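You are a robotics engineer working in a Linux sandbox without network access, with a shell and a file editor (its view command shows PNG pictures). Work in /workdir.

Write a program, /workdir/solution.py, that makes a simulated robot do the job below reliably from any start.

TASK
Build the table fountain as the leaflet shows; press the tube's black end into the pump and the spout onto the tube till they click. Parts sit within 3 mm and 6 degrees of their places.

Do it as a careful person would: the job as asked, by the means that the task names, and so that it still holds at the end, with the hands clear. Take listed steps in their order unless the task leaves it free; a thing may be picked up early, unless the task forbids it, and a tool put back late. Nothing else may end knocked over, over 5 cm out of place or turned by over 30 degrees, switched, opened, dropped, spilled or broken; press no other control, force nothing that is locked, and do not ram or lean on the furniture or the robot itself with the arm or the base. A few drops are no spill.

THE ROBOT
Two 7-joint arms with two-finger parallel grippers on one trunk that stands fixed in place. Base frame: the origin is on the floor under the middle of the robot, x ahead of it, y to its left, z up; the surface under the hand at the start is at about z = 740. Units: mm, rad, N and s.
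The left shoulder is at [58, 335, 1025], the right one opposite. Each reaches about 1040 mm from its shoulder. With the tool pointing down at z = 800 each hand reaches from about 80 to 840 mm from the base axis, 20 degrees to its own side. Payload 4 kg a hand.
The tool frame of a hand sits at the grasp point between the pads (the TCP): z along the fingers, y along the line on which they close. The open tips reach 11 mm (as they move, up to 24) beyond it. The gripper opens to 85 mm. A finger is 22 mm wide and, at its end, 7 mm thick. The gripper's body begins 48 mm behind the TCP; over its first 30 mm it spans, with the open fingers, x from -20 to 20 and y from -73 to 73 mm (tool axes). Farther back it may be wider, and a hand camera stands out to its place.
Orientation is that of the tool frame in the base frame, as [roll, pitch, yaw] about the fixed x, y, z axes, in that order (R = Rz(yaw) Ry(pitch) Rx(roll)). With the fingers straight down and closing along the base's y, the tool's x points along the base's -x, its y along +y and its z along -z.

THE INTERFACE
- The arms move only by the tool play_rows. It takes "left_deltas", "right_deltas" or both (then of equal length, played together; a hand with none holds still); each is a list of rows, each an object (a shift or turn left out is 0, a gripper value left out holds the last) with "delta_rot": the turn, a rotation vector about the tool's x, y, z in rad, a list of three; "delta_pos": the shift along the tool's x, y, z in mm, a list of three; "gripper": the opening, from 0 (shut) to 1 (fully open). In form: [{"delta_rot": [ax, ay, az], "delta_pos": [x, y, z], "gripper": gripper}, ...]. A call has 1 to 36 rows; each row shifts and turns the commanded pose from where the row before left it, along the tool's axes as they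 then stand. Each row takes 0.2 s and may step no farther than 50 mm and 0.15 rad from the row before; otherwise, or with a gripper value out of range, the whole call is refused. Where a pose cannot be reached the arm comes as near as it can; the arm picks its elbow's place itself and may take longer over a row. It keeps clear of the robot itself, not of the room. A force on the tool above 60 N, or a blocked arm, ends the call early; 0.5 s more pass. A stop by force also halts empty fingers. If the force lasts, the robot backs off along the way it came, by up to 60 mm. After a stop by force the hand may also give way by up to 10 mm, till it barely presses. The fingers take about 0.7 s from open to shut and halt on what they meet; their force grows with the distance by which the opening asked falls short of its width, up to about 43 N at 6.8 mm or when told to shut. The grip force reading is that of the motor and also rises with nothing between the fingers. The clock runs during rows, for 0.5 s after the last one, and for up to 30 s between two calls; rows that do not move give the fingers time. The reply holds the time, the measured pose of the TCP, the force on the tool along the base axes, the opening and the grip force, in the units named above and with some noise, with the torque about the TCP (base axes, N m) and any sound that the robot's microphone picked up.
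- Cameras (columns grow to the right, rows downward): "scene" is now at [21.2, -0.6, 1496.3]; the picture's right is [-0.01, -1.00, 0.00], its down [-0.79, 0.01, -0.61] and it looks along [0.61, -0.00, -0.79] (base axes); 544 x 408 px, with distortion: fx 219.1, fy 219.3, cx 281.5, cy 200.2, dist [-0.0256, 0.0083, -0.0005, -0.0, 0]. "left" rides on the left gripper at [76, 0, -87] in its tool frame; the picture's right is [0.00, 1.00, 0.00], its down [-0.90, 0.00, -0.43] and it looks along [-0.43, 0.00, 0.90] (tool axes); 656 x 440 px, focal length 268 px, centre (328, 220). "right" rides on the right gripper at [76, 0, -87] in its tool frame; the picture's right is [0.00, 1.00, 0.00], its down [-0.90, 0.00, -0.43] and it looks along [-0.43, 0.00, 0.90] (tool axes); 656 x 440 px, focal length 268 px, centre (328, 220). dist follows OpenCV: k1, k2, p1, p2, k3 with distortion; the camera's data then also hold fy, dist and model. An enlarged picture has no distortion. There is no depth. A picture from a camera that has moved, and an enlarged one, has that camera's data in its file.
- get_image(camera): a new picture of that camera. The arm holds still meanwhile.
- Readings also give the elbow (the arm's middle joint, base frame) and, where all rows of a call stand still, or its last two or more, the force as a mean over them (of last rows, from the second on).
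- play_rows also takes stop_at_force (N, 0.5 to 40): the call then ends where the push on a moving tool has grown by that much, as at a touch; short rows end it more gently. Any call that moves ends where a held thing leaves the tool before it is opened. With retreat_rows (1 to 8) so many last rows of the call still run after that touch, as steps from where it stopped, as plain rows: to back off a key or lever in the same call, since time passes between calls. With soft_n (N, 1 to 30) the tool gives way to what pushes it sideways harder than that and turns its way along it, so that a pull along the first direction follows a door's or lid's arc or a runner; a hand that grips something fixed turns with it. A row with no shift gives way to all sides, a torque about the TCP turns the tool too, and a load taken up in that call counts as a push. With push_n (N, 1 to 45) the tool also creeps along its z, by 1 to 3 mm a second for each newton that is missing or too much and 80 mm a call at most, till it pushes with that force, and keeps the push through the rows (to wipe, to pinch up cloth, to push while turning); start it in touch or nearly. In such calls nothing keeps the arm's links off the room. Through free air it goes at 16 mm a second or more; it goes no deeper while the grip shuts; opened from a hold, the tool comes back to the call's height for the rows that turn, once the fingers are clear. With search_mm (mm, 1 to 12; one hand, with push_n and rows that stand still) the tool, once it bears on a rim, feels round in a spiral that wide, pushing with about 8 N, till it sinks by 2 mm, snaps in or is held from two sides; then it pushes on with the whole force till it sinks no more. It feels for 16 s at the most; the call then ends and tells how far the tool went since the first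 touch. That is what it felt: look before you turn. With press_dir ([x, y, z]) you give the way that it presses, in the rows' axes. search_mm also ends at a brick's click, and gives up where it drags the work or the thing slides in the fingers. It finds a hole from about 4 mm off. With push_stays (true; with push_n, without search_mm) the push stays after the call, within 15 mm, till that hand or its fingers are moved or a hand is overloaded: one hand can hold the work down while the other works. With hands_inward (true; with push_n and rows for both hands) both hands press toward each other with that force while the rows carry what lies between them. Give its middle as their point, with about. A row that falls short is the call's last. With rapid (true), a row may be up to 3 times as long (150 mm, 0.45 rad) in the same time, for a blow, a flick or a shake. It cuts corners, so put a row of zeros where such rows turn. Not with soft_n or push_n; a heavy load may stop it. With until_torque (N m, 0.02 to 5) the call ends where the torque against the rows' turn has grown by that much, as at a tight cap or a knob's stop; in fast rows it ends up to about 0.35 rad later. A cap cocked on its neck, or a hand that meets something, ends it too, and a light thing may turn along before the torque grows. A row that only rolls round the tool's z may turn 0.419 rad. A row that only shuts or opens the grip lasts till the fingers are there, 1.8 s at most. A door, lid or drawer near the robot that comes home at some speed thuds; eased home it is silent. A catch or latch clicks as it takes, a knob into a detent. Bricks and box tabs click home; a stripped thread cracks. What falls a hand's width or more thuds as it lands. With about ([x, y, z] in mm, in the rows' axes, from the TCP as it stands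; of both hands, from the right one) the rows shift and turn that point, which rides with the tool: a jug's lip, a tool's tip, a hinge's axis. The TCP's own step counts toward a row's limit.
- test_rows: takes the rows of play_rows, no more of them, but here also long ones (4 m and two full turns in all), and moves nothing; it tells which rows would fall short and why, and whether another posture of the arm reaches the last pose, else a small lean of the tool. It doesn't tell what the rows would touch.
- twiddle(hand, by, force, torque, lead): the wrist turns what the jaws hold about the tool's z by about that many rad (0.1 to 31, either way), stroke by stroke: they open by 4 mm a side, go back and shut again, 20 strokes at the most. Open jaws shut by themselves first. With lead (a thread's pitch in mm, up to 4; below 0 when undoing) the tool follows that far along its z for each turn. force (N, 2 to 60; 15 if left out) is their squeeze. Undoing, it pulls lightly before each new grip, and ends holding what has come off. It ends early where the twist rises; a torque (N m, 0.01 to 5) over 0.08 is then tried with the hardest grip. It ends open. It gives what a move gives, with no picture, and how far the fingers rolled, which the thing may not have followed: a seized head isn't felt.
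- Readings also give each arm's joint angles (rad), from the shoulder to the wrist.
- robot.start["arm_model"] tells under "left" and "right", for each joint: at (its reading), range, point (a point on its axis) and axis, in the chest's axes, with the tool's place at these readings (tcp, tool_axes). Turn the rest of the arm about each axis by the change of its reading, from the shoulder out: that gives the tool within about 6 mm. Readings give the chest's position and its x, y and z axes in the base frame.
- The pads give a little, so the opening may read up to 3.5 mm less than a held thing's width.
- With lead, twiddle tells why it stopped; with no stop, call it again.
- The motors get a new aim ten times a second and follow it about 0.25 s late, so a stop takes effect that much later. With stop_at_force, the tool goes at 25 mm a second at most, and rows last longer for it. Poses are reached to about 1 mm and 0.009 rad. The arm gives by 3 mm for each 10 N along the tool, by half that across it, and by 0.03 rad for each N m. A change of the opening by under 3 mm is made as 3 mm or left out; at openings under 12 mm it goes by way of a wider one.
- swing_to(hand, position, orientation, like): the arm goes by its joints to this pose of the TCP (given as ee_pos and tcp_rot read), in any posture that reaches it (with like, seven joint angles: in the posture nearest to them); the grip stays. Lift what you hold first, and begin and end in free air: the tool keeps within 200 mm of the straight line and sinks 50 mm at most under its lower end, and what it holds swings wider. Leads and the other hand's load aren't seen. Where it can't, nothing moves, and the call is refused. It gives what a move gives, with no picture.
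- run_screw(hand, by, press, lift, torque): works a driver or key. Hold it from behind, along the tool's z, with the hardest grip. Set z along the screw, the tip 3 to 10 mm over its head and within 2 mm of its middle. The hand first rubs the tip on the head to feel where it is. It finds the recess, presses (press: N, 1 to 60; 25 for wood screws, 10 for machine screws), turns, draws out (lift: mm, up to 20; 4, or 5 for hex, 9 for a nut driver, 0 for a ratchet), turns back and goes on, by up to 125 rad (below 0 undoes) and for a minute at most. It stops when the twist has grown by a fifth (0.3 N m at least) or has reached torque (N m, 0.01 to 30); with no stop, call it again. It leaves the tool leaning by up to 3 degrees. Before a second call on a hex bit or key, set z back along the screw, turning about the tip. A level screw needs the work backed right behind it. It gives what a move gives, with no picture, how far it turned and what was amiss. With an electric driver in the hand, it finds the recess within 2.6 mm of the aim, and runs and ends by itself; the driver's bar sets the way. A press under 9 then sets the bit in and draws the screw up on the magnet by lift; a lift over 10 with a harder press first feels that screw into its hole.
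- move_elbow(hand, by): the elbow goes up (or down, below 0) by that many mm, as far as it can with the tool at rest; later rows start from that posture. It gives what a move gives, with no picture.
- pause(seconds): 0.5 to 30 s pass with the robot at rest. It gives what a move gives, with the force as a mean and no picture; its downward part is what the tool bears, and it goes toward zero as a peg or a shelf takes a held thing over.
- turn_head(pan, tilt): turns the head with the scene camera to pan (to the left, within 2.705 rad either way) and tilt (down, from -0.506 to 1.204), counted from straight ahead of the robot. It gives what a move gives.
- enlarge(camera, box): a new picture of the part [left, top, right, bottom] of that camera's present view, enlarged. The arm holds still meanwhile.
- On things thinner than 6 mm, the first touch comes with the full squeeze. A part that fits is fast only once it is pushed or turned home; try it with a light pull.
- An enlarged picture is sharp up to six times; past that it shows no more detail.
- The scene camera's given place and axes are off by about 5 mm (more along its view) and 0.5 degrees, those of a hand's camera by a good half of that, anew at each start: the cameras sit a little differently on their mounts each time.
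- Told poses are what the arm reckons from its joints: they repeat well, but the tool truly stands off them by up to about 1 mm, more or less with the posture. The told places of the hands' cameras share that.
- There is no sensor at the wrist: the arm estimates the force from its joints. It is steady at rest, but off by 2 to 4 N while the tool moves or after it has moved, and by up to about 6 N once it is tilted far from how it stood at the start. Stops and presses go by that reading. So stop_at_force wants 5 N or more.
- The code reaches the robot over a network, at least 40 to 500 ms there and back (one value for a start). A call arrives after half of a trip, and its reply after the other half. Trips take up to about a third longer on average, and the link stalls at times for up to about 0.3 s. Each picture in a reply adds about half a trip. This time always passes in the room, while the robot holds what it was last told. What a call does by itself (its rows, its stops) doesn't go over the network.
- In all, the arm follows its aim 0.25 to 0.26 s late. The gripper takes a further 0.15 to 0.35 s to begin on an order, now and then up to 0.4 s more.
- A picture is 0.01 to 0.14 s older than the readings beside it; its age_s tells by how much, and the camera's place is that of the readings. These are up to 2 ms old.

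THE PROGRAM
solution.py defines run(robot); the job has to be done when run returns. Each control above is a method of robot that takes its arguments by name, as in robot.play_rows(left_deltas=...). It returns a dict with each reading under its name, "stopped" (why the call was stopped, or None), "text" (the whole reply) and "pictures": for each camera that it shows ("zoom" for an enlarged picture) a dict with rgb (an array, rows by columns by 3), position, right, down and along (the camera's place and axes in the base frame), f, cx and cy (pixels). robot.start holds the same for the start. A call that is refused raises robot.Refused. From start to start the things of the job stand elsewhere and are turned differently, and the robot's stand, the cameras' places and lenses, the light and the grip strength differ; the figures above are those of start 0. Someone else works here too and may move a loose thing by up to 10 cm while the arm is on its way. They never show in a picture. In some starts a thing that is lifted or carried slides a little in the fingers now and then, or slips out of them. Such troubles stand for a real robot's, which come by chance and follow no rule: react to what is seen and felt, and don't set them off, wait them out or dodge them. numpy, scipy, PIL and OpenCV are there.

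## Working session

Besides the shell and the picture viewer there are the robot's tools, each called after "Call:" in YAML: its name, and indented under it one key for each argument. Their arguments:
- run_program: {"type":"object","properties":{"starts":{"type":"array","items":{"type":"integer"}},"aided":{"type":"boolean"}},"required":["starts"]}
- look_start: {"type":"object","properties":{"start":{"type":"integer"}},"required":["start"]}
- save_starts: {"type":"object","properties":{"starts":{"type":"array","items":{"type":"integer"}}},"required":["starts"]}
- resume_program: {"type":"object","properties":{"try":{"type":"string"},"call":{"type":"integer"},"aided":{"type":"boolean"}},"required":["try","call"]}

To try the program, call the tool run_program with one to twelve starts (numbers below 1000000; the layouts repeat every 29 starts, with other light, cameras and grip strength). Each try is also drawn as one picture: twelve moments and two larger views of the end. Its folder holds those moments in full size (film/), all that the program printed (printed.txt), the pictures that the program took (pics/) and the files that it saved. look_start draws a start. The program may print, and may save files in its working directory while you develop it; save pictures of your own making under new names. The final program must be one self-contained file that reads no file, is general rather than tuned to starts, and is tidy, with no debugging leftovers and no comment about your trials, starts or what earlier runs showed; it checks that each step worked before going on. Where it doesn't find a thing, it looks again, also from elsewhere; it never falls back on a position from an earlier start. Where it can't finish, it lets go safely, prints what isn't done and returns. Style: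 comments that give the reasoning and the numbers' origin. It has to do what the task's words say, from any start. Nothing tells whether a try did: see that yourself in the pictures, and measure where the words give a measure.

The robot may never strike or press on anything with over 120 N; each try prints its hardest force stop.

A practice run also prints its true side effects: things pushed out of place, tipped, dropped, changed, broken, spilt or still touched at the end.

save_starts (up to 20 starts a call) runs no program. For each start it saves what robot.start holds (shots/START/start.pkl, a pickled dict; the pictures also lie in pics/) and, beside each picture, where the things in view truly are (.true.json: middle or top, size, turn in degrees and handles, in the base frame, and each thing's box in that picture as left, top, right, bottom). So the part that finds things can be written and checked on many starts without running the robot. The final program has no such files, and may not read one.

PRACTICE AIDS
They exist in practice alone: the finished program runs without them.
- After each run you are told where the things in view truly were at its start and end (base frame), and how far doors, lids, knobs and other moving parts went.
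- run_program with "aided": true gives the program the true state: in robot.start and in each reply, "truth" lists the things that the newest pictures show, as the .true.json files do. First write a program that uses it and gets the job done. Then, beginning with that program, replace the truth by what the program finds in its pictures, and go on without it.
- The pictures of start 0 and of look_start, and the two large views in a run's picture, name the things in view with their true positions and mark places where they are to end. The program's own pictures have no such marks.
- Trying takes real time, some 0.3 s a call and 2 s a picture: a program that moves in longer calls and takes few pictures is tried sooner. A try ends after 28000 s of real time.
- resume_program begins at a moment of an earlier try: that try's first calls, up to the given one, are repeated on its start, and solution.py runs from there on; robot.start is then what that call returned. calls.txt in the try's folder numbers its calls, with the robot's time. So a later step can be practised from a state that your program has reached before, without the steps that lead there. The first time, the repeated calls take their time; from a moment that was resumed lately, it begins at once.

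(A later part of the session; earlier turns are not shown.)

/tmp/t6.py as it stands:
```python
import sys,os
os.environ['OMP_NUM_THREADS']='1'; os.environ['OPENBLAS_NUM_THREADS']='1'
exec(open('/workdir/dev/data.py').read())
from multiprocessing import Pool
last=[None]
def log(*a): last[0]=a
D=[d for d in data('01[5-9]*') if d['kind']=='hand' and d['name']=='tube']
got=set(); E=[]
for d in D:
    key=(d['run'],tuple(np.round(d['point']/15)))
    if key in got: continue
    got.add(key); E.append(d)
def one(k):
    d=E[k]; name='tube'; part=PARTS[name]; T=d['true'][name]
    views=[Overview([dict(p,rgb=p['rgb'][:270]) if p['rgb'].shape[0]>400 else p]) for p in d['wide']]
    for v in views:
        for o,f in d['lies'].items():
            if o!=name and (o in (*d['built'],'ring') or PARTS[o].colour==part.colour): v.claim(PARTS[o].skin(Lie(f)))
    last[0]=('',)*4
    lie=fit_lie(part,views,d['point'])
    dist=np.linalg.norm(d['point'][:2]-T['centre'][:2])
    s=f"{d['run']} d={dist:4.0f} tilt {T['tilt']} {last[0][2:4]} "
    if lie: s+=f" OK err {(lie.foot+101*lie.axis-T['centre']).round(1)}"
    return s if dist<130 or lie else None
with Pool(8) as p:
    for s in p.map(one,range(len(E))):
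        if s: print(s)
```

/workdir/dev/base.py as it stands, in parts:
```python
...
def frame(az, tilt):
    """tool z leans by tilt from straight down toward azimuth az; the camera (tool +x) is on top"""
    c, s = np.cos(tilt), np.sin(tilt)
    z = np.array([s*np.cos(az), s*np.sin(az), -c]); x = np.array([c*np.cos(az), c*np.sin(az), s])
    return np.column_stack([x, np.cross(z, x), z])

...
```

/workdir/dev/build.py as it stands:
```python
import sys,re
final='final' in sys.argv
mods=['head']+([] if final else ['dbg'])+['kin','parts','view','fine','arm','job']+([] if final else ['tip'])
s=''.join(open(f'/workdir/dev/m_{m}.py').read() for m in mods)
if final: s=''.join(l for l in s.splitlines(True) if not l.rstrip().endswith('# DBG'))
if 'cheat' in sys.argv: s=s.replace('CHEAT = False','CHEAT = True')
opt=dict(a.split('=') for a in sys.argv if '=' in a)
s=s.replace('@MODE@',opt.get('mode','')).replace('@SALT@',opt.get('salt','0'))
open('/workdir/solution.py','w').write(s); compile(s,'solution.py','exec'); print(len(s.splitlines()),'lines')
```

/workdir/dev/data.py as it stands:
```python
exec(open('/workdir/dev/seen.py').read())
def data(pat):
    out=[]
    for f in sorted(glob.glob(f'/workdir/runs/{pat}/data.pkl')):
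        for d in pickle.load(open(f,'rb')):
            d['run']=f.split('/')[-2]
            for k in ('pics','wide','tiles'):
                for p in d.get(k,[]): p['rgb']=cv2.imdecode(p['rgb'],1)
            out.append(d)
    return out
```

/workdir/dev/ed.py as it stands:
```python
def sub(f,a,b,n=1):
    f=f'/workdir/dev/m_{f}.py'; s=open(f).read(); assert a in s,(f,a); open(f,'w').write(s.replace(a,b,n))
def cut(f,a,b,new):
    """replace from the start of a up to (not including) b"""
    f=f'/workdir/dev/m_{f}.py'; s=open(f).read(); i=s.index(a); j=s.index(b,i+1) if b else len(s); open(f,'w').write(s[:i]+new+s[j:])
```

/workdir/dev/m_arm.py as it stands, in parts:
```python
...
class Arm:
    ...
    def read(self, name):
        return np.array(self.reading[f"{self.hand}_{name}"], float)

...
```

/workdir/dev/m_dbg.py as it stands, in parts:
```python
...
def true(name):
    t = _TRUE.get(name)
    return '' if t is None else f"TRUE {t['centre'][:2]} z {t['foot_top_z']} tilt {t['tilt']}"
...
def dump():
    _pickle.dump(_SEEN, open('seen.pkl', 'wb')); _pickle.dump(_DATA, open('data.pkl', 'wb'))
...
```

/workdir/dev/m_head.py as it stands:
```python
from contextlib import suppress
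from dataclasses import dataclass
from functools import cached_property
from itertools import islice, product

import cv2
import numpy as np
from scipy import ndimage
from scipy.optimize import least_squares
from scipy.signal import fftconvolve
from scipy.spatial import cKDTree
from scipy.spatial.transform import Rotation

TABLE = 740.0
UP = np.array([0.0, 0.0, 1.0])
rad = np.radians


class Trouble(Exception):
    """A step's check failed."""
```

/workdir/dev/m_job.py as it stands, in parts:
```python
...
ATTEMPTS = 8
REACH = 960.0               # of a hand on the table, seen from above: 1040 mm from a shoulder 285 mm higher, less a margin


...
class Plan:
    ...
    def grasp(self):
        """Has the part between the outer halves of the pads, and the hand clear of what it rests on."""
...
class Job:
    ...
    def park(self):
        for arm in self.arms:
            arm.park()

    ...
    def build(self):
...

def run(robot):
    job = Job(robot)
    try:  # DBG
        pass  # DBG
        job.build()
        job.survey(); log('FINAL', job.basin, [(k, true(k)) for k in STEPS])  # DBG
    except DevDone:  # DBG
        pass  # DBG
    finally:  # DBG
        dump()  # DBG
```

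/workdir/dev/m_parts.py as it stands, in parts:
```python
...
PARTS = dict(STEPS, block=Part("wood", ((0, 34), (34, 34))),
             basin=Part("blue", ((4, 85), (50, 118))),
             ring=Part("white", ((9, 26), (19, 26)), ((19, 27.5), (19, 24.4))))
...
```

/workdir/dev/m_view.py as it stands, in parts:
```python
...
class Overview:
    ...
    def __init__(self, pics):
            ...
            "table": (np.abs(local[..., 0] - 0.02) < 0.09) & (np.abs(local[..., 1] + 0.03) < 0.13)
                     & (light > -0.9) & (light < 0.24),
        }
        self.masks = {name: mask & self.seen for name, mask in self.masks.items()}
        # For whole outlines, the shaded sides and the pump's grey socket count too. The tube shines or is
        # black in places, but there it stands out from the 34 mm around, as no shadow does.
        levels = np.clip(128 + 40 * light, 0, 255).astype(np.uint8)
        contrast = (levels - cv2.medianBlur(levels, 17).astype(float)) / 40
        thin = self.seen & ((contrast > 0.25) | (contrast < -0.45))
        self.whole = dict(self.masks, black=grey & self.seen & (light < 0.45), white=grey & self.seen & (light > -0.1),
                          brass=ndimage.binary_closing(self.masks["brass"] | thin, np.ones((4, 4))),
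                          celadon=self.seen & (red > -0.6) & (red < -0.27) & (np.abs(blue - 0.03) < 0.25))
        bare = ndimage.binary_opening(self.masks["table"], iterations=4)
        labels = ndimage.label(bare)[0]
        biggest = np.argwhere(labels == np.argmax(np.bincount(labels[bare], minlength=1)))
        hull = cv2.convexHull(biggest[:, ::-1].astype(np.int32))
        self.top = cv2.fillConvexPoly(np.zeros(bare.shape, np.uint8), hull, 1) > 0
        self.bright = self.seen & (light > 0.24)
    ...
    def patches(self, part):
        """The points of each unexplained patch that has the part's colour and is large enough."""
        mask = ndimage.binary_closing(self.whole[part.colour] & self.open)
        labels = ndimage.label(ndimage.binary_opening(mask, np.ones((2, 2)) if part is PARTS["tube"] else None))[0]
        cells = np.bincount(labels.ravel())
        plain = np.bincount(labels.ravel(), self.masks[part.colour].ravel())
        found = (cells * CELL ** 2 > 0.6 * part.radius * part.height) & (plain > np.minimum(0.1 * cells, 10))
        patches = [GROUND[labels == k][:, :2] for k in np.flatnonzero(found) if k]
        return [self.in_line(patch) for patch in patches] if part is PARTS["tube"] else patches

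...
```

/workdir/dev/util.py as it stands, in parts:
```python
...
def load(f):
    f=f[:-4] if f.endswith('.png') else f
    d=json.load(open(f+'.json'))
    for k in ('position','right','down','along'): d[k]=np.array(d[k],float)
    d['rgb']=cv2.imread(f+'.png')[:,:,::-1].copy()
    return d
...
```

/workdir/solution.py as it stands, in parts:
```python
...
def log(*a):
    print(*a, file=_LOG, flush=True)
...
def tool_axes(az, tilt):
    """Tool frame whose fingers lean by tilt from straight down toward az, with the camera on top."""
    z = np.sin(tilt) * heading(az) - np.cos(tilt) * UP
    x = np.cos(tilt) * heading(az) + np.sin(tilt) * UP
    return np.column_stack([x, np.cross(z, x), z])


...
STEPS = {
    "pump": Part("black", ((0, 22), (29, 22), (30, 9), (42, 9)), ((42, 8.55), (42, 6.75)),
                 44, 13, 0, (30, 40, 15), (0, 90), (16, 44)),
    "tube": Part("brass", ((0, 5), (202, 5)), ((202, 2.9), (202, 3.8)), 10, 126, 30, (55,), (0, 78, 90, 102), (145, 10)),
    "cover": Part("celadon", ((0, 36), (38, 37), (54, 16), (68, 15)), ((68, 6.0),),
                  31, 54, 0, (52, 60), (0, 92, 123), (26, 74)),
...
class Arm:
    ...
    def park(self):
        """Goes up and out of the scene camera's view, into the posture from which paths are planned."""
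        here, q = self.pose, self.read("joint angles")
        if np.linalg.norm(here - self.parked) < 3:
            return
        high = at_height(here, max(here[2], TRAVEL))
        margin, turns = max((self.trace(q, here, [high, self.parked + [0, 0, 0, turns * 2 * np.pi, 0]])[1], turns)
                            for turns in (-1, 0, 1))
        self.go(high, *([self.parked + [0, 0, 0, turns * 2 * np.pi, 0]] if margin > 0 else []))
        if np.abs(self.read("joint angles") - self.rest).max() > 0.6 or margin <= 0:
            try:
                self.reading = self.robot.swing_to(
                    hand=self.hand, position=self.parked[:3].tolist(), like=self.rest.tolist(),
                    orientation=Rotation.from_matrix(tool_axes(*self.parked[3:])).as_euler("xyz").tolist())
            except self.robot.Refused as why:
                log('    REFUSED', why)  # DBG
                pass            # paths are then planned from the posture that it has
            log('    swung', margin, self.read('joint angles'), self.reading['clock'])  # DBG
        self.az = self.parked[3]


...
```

View /tmp/a.png

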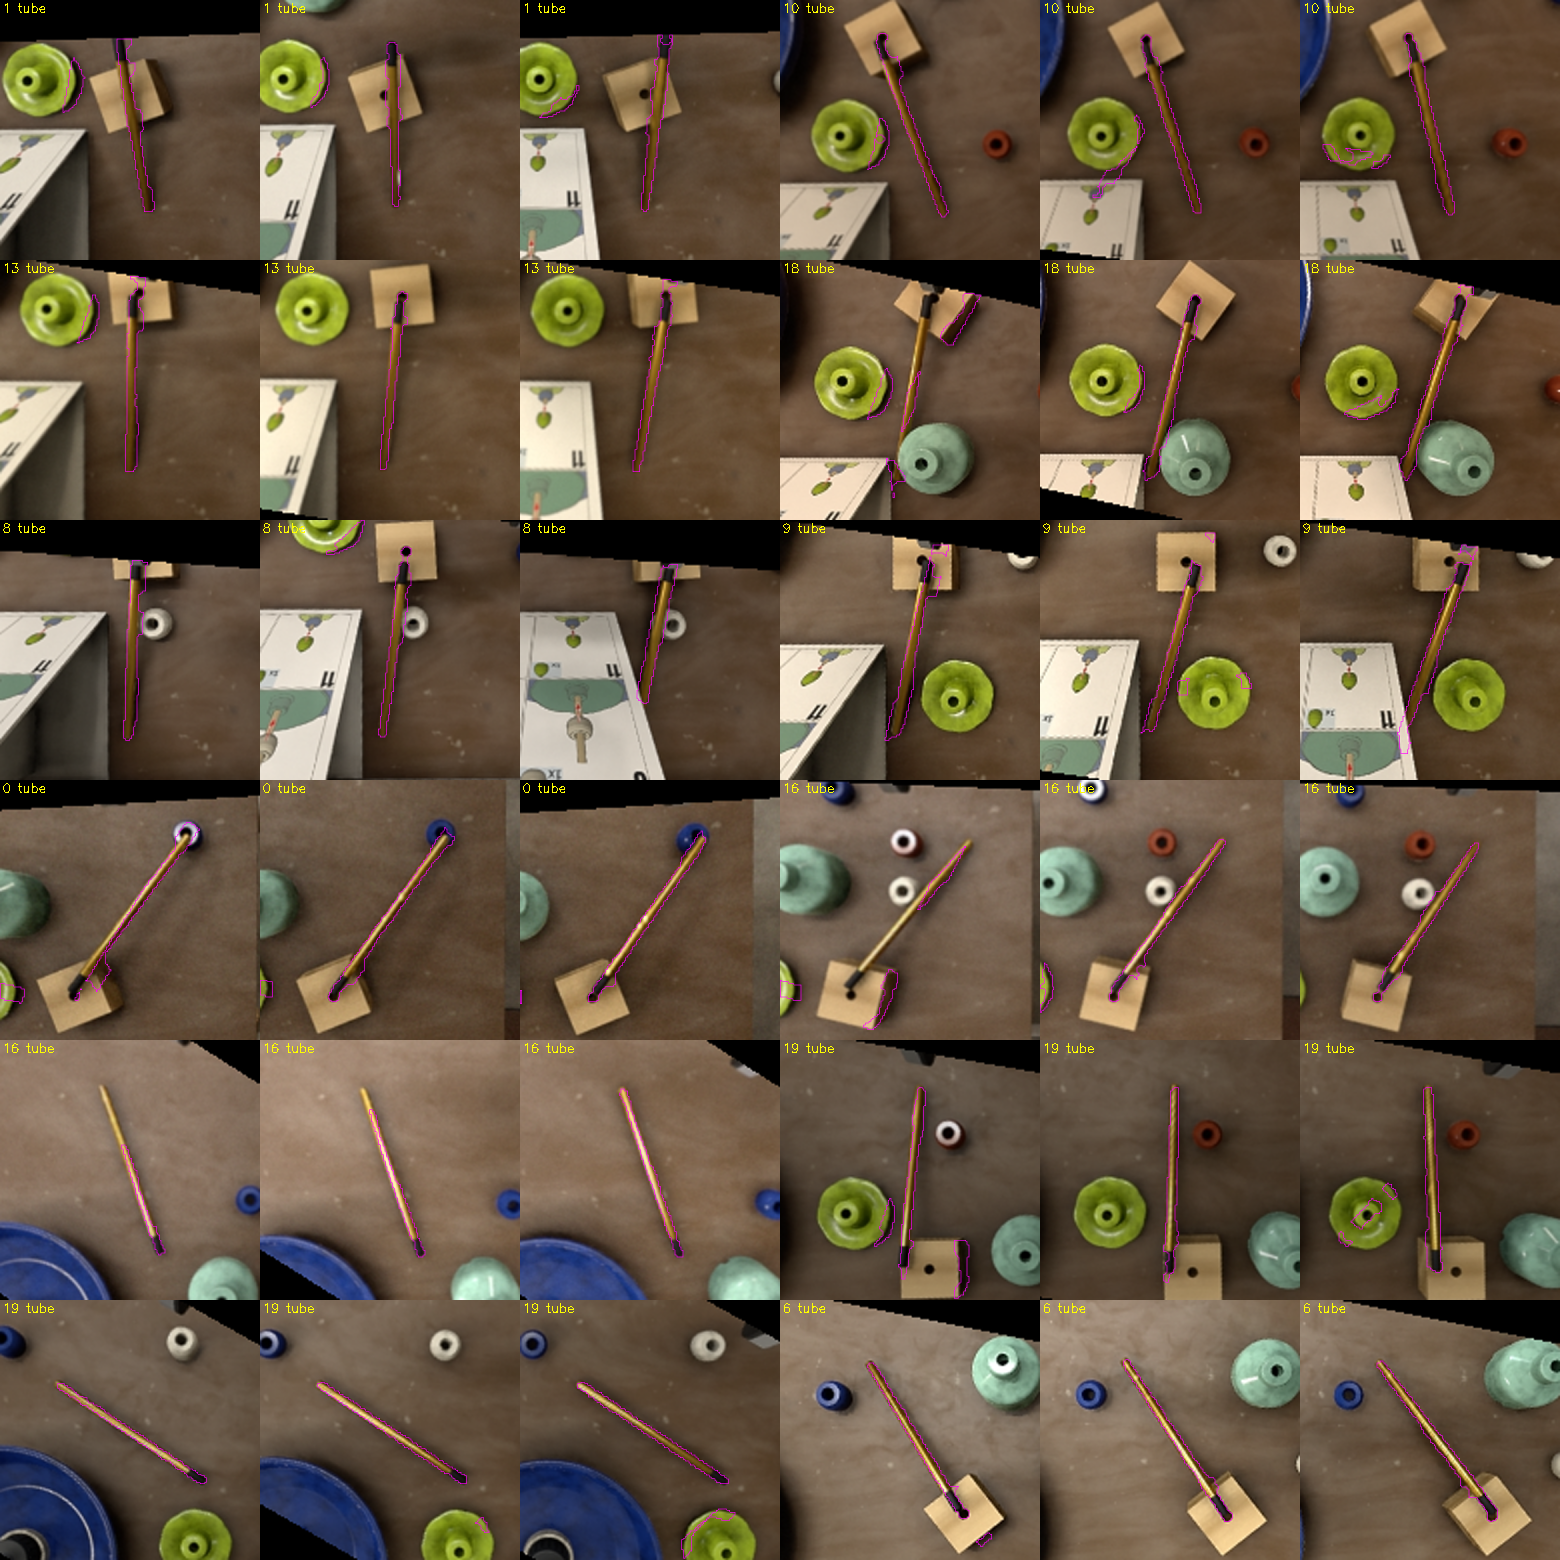

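```bash
cd /workdir && cat > /tmp/e.py <<'E'
exec(open('/workdir/dev/ed.py').read())
sub('view','''        mask = ndimage.binary_closing(self.whole[part.colour] & self.open)
        labels = ndimage.label(ndimage.binary_opening(mask, np.ones((2, 2)) if part is PARTS["tube"] else None))[0]
''','''        labels = ndimage.label(ndimage.binary_opening(ndimage.binary_closing(self.whole[part.colour] & self.open)))[0]
''')
sub('view','''        thin = self.seen & ((contrast > 0.25) | (contrast < -0.45))
''','''        gleam = ndimage.binary_dilation((contrast > 0.25) & (red > -0.13) & (blue < -0.1))
        thin = self.seen & (gleam | (contrast > 0.25) | (contrast < -0.45))
''')
E
python3 /tmp/e.py; python3 dev/build.py; python3 /tmp/t6.py | grep -v 016_start18 
```

```text
1363 lines
015_start1 d=  10 tilt 90 (3, 'share 0.89 lean 92 az 89 off -4.2 mid')  OK err [ 1.   2.5 -1.5]
015_start1 d=   8 tilt 90 (3, 'share 0.88 lean 88 az 269 off -6.1 mid')  OK err [ 1.7  2.8 -3.4]
015_start1 d=  23 tilt 71 (3, 'share 0.97 lean 109 az 116 off -0.5 mid')  OK err [1.9 0.4 0.1]
015_start1 d=   4 tilt 71 (3, 'share 0.97 lean 71 az 296 off -0.9 mid')  OK err [1.9 0.4 0.2]
015_start1 d=  25 tilt 71 (3, 'share 0.87 lean 109 az 116 off -0.7 mid')  OK err [2.3 0.2 0.4]
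015_start1 d=   6 tilt 71 (3, 'share 0.96 lean 109 az 116 off -0.8 mid')  OK err [2.  0.5 0.4]
015_start1 d=   6 tilt 71 (3, 'share 0.97 lean 108 az 116 off -0.7 mid')  OK err [ 2.  -0.2 -0.1]
015_start12 d=   3 tilt 90 (3, 'share 1.00 lean 90 az 18 off -1.7 mid')  OK err [-0.4  0.4 -1.6]
015_start17 d=   7 tilt 90 (3, 'share 1.00 lean 90 az 91 off -0.7 mid')  OK err [ 1.5 -0.  -0.5]
015_start3 d=   2 tilt 90 (3, 'share 1.00 lean 90 az 203 off -1.6 mid')  OK err [ 0.1  1.9 -1.7]
015_start5 d=   6 tilt 90 (3, 'share 1.00 lean 90 az 238 off -1.7 mid')  OK err [ 1.   0.5 -1.5]
015_start8 d=   2 tilt 90 (3, 'share 1.00 lean 90 az 300 off -0.8 mid')  OK err [ 1.2 -0.9 -1. ]
015_start8 d=   2 tilt 90 (3, 'share 0.99 lean 89 az 300 off -1.1 mid')  OK err [ 1.3 -0.4 -0.3]
015_start8 d=   2 tilt 90 (3, 'share 1.00 lean 90 az 299 off -0.9 mid')  OK err [ 1.6 -0.2 -1.1]
016_start1 d=  30 tilt 108 (3, 'share 0.93 lean 72 az 180 off -4.1 mid')  OK err [ 1.2  3.1 -4.4]
016_start10 d=   7 tilt 101 (3, 'share 0.95 lean 99 az 16 off 0.7 mid')  OK err [-4.   0.3 -3.3]
016_start13 d=   6 tilt 101 (3, 'share 0.43 lean 99 az 353 off 6.8 mid')  OK err [-12.9   2.3   3.5]
016_start13 d=  28 tilt 101 (3, 'share 0.80 lean 98 az -6 off 0.7 mid')  OK err [-4.8  1.4 -4.6]
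016_start8 d=  30 tilt 101 (3, 'share 0.68 lean 100 az 352 off -1.4 mid')  OK err [ 1.3  1.  -3.9]
016_start8 d=  23 tilt 101 (3, 'share 0.73 lean 78 az 172 off -1.1 mid')  OK err [ 1.1  0.9 -0. ]
016_start9 d=  12 tilt 102 (3, 'share 0.49 lean 90 az 162 off 28.1 mid')  OK err [-17.2   6.1   8.4]
016_start9 d=  19 tilt 102 (3, 'share 0.45 lean 84 az 164 off 9.7 mid')  OK err [-1.3  0.3 -0.7]
016_start9 d=  53 tilt 102 (3, 'share 0.19 lean 80 az -16 off 1.8 mid') 
016_start9 d=  22 tilt 102 (3, 'share 0.57 lean 97 az 344 off 8.4 mid')  OK err [-0.2 -1.   0.9]
016_start9 d=  52 tilt 102 (3, 'share 0.19 lean 86 az -18 off 4.0 mid') 
016_start9 d=  91 tilt 102 (3, 'share 0.35 lean 89 az -19 off -25.0 mid') 
018_start0 d=  34 tilt 93 (3, 'share 0.45 lean 89 az 866 off 29.7 mid')  OK err [ 4.6 -3.3  0.7]
018_start0 d=  31 tilt 93 (3, 'share 0.56 lean 91 az 147 off 31.1 mid') 
018_start0 d=   6 tilt 93 (3, 'share 0.48 lean 92 az 147 off 30.0 mid')  OK err [ 1.4 -1.5  2.6]
018_start14 d=  96 tilt 4 (3, 'share 0.23 lean 140 az 134 off -228.0 mid') 
018_start16 d=  19 tilt 101 (3, 'share 0.59 lean 88 az 326 off 10.1 mid')  OK err [12.1 -4.6 -5.6]
018_start16 d=   2 tilt 90 (3, 'share 0.99 lean 89 az 20 off -4.8 mid')  OK err [ 0.9 -0.5 -3.8]
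018_start16 d=  66 tilt 90 (3, 'share 1.00 lean 90 az 199 off -1.9 mid')  OK err [ 0.7  0.  -1.2]
018_start19 d=  27 tilt 101 (3, 'share 0.75 lean 100 az 178 off 0.5 mid')  OK err [ 6.3  0.2 -0.5]
018_start19 d=   1 tilt 90 (3, 'share 1.00 lean 90 az 236 off -2.4 mid')  OK err [ 1.1 -0.7 -1.9]
018_start6 d=  30 tilt 101 (3, 'share 0.81 lean 83 az 34 off 2.5 mid')  OK err [ 7.3  4.8 -3.8]
```

```bash
cd /workdir && ls runs | tail -40 | tr '\n' ' '; ls runs/012_start* | head -20; ls shots/3 shots/3/pics; python3 - <<'E'
import json,glob
d=json.load(open(sorted(glob.glob('/workdir/shots/3/pics/*scene*.true.json'))[0]))
print(json.dumps(d)[:1800])
E
```

```text
012_start6 012_start7 012_start8 012_start9 013_start0 013_start11 013_start15 013_start2 013_start4 013_start7 014_start0 014_start11 014_start15 014_start2 014_start4 014_start7 015_start1 015_start12 015_start17 015_start3 015_start5 015_start8 016_start1 016_start10 016_start13 016_start18 016_start8 016_start9 017_start1 017_start10 017_start13 017_start18 017_start8 017_start9 018_start0 018_start14 018_start16 018_start19 018_start2 018_start6 runs/012_start1:
calls.txt
film
film.png
log.txt
pics
printed.txt
seen.pkl
solution.py

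runs/012_start10:
calls.txt
film
film.png
log.txt
pics
printed.txt
seen.pkl
solution.py

shots/3:
pics
start.pkl

shots/3/pics:
000_left.json
000_left.png
000_left.true.json
000_right.json
000_right.png
000_right.true.json
000_scene.json
000_scene.png
000_scene.true.json
{"time_s": 0.0, "things": [{"name": "cordless fountain pump", "centre": [473.0, -82.0, 761.0], "size": [44.0, 44.0, 42.0], "yaw": -100.0, "tilt": 0, "foot_top_z": [740.0, 782.0], "box": [256, 181, 269, 195]}, {"name": "pump cover", "centre": [651.0, 128.0, 774.0], "size": [74.0, 74.0, 68.0], "yaw": -70.0, "tilt": 0, "foot_top_z": [740.0, 808.0], "box": [187, 151, 209, 174]}, {"name": "large fountain dish", "centre": [600.0, -377.0, 753.0], "size": [140.0, 140.0, 26.0], "yaw": -88.0, "tilt": 0, "foot_top_z": [740.0, 766.0], "box": [310, 132, 344, 159]}, {"name": "white glazed bead", "centre": [735.0, 167.0, 752.0], "size": [33.0, 31.0, 24.0], "yaw": 1.0, "tilt": 0, "foot_top_z": [740.0, 764.0], "box": [182, 145, 191, 154]}, {"name": "middle fountain dish", "centre": [770.0, -297.0, 753.0], "size": [108.0, 108.0, 26.0], "yaw": -73.0, "tilt": 0, "foot_top_z": [740.0, 766.0], "box": [282, 112, 308, 131]}, {"name": "brown glazed bead", "centre": [721.0, 308.0, 752.0], "size": [33.0, 31.0, 24.0], "yaw": 149.0, "tilt": 0, "foot_top_z": [740.0, 764.0], "box": [145, 156, 155, 166]}, {"name": "small fountain dish", "centre": [867.0, 228.0, 753.0], "size": [78.0, 78.0, 26.0], "yaw": -19.0, "tilt": 0, "foot_top_z": [740.0, 766.0], "box": [165, 123, 178, 138]}, {"name": "blue glazed bead", "centre": [523.0, 151.0, 752.0], "size": [33.0, 31.0, 24.0], "yaw": -114.0, "tilt": 0, "foot_top_z": [740.0, 764.0], "box": [191, 187, 201, 198]}, {"name": "brass riser tube", "centre": [743.0, 232.0, 847.0], "size": [10.0, 10.0, 202.0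], "yaw": 98.0, "tilt": 0, "foot_top_z": [746.0, 948.0], "box": [147, 116, 168, 149]}, {"name": "bud spout", "centre": [422.0, -227.0, 758.0], "size": [31.0, 31.0, 37.0], "yaw": -121.0, "tilt": 0, "foot_top_z": [740.0, 777.0], "box": [301, 186, 310, 195]}, {"name": "
```

```bash
cd /workdir && ls runs/012_start1/pics | head; python3 - <<'E'
import json,glob,cv2,numpy as np
d=json.load(open('/workdir/shots/3/pics/000_scene.true.json'))
for t in d['things']: print(t['name'],t['centre'],t['size'],t['yaw'])
seen={}
for r in sorted(glob.glob('/workdir/runs/01[2-8]_start*')):
    n=int(r.split('start')[1])
    f=sorted(glob.glob(r+'/pics/*zoom*.png'))
    if n not in seen and len(f)>1: seen[n]=f[:2]
print(sorted(seen)); 
print([cv2.imread(f).shape for f in list(seen.values())[0]])
import pickle; pickle.dump(seen,open('/tmp/zz.pkl','wb'))
E
```

```text
000_left.json
000_left.png
000_right.json
000_right.png
000_scene.json
000_scene.png
006_scene.json
006_scene.png
007_zoom.json
007_zoom.png
cordless fountain pump [473.0, -82.0, 761.0] [44.0, 44.0, 42.0] -100.0
pump cover [651.0, 128.0, 774.0] [74.0, 74.0, 68.0] -70.0
large fountain dish [600.0, -377.0, 753.0] [140.0, 140.0, 26.0] -88.0
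white glazed bead [735.0, 167.0, 752.0] [33.0, 31.0, 24.0] 1.0
middle fountain dish [770.0, -297.0, 753.0] [108.0, 108.0, 26.0] -73.0
brown glazed bead [721.0, 308.0, 752.0] [33.0, 31.0, 24.0] 149.0
small fountain dish [867.0, 228.0, 753.0] [78.0, 78.0, 26.0] -19.0
blue glazed bead [523.0, 151.0, 752.0] [33.0, 31.0, 24.0] -114.0
brass riser tube [743.0, 232.0, 847.0] [10.0, 10.0, 202.0] 98.0
bud spout [422.0, -227.0, 758.0] [31.0, 31.0, 37.0] -121.0
tube block [743.0, 232.0, 757.0] [60.0, 60.0, 34.0] -82.0
fountain basin [680.0, -80.0, 765.0] [236.0, 236.0, 50.0] -90.0
[0, 1, 2, 3, 4, 5, 6, 7, 8, 9, 10, 11, 12, 13, 14, 15, 16, 17, 18, 19]
[(410, 544, 3), (410, 544, 3)]
```

```bash
cd /workdir && python3 - <<'E'
import pickle,cv2,numpy as np
seen=pickle.load(open('/tmp/zz.pkl','rb'))
rows=[]
for n in sorted(seen)[:20:2]:
    ims=[cv2.resize(cv2.imread(f)[:170],None,fx=1.5,fy=1.5,interpolation=cv2.INTER_CUBIC)[:255,:816] for f in seen[n]]
    ims=[np.pad(i,((0,255-i.shape[0]),(0,816-i.shape[1]),(0,0))) for i in ims]
    r=np.hstack(ims); cv2.putText(r,str(n),(5,20),0,0.7,(0,255,255),2); rows.append(r)
cv2.imwrite('/tmp/a.png',np.vstack(rows[:6]))
E
```

```text
(no output)
```

View /tmp/a.png

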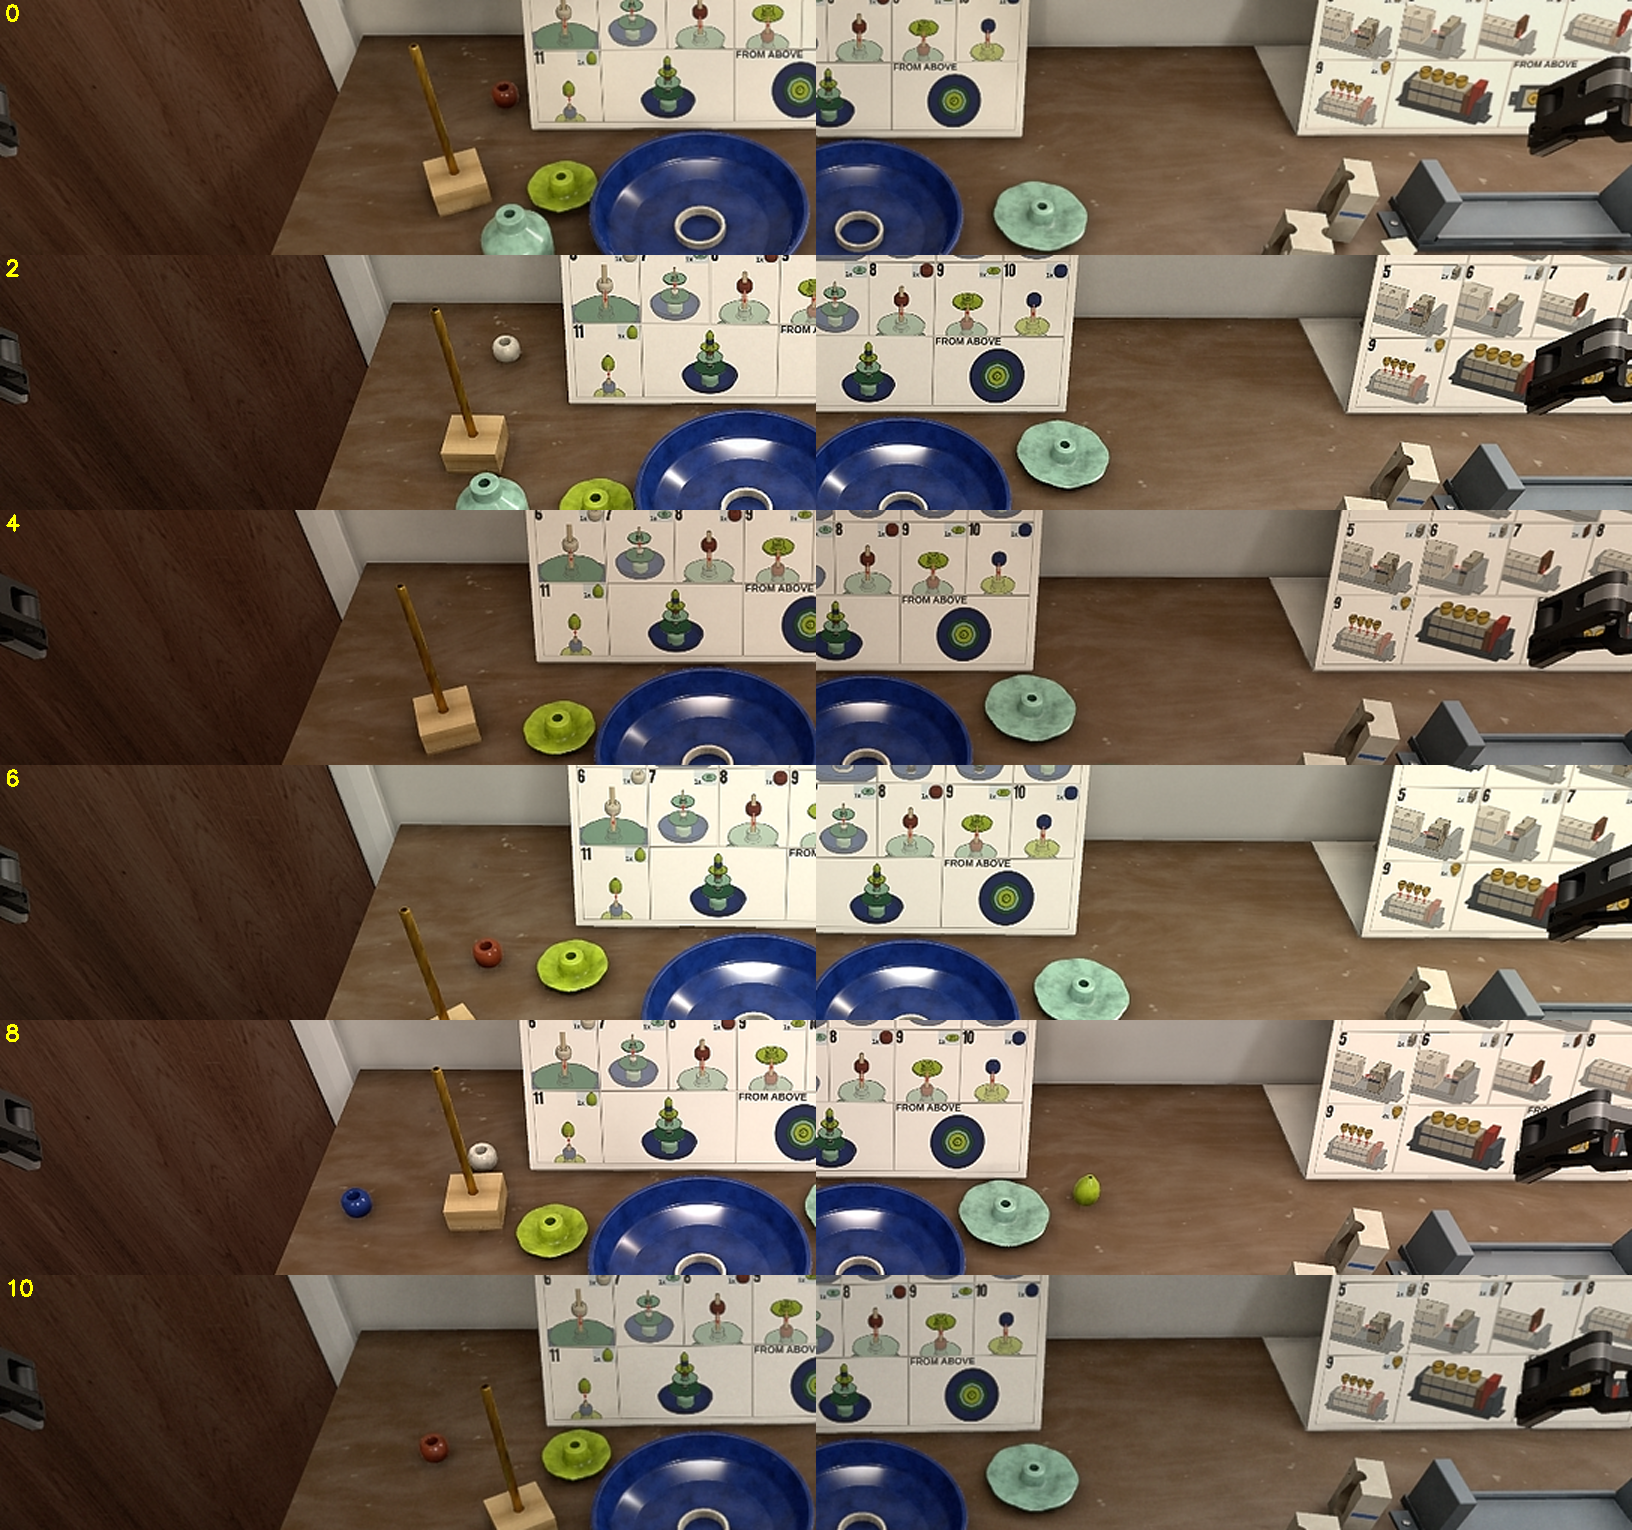

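```bash
cd /workdir && cat > /tmp/e.py <<'E'
exec(open('/workdir/dev/ed.py').read())
s=open('/workdir/dev/m_head.py').read()
doc='''"""Builds the table fountain in the leaflet's order.

For each part the scene camera finds it by colour and outline, and a model of the arms picks a clear grasp.
The hand's camera then measures the part, its place in the fingers and the mouth that it goes onto, all from
circular edges. The part goes down until it is felt to rest at its seat; tube and spout are pressed until they
snap. After a failed check the table is searched again, and a part that has fallen over is stood up.

Units are mm, rad and N, in the base frame.
"""
'''
if not s.startswith('"""'): open('/workdir/dev/m_head.py','w').write(doc+s)
s=open('/workdir/dev/m_job.py').read()
i=s.index('def run(robot):')
s=s[:i]+'''def run(robot):
    job = Job(robot)
    job.build()
    with suppress(robot.Refused):
        job.park()
    missing = [name for name in STEPS if name not in job.built]
    print(f"Not built in: {', '.join(missing)}." if missing else "The fountain is built.")
'''
open('/workdir/dev/m_job.py','w').write(s)
s=open('/workdir/dev/m_tip.py').read()
s+='''

_run = run
def run(robot):
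    try:
        _run(robot)
    except DevDone:
        pass
    finally:
        dump()
'''
open('/workdir/dev/m_tip.py','w').write(s)
sub('arm','''            try:
                self.reading = self.robot.swing_to(
                    hand=self.hand, position=self.parked[:3].tolist(), like=self.rest.tolist(),
                    orientation=Rotation.from_matrix(tool_axes(*self.parked[3:])).as_euler("xyz").tolist())
            except self.robot.Refused as why:
                log('    REFUSED', why)  # DBG
                pass            # paths are then planned from the posture that it has
''','''            with suppress(self.robot.Refused):          # paths are then planned from the posture that it has
                self.reading = self.robot.swing_to(
                    hand=self.hand, position=self.parked[:3].tolist(), like=self.rest.tolist(),
                    orientation=Rotation.from_matrix(tool_axes(*self.parked[3:])).as_euler("xyz").tolist())
''')
sub('job','''REACH = 960.0               # of a hand on the table, seen from above: 1040 mm from a shoulder 285 mm higher, less a margin
''','''REACH = 960.0               # on the table, seen from above: 1040 mm from a shoulder 285 mm higher, less a margin
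''')
E
python3 /tmp/e.py; python3 dev/build.py final; awk 'length>120{print FILENAME": "FNR": "length}' solution.py; grep -n "log(\|true(\|DBG\|dev_\|_WIDE\|_DATA\|keep(\|note(\|cheat" solution.py; python3 dev/build.py mode=drop salt=3; cat dev/sum.py
```

```text
1234 lines
solution.py: 209: 121
solution.py: 397: 122
solution.py: 402: 121
solution.py: 805: 122
solution.py: 807: 128
solution.py: 924: 124
solution.py: 934: 127
solution.py: 949: 123
solution.py: 1019: 121
solution.py: 1086: 122
244:    return np.log(cv2.GaussianBlur(pic["rgb"].astype(np.float32), (0, 0), blur) + 4)
280:        # Limits lie halfway between the parts' colours: log(R/G), log(B/G), log(brightness), less the table's.
1376 lines
import sys,glob,re
for d in sorted(glob.glob(f'/workdir/runs/{sys.argv[1]}_*'),key=lambda d:int(d.split('start')[-1])):
    print('##',d.split('/')[-1]); cur=''
    for l in open(d+'/log.txt'):
        if l.startswith('=='): cur=l[3:].strip()
        bad=any(k in l for k in ('TROUBLE','SKIP','REFUSED','NOTE')) or ('TEXT' in l and 'as much as was asked' not in l and "['heard: snap']" not in l)
        m=re.search(r'held .* change \[(.*?)\]',l)
        if m and sum(float(v)**2 for v in m.group(1).split())>2.0**2: bad=True
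        m=re.search(r'score (\S+) share (\S+)',l)
        if m and (float(m.group(1))<0.5 or float(m.group(2))<0.55): bad=True
        m=re.search(r'lean \[(.*?)\]',l)
        if m and sum(float(v)**2 for v in m.group(1).split())>2.0**2: bad=True
        if bad: print('  ',cur,'|',l.strip()[:int(sys.argv[2]) if len(sys.argv)>2 else 150])
```

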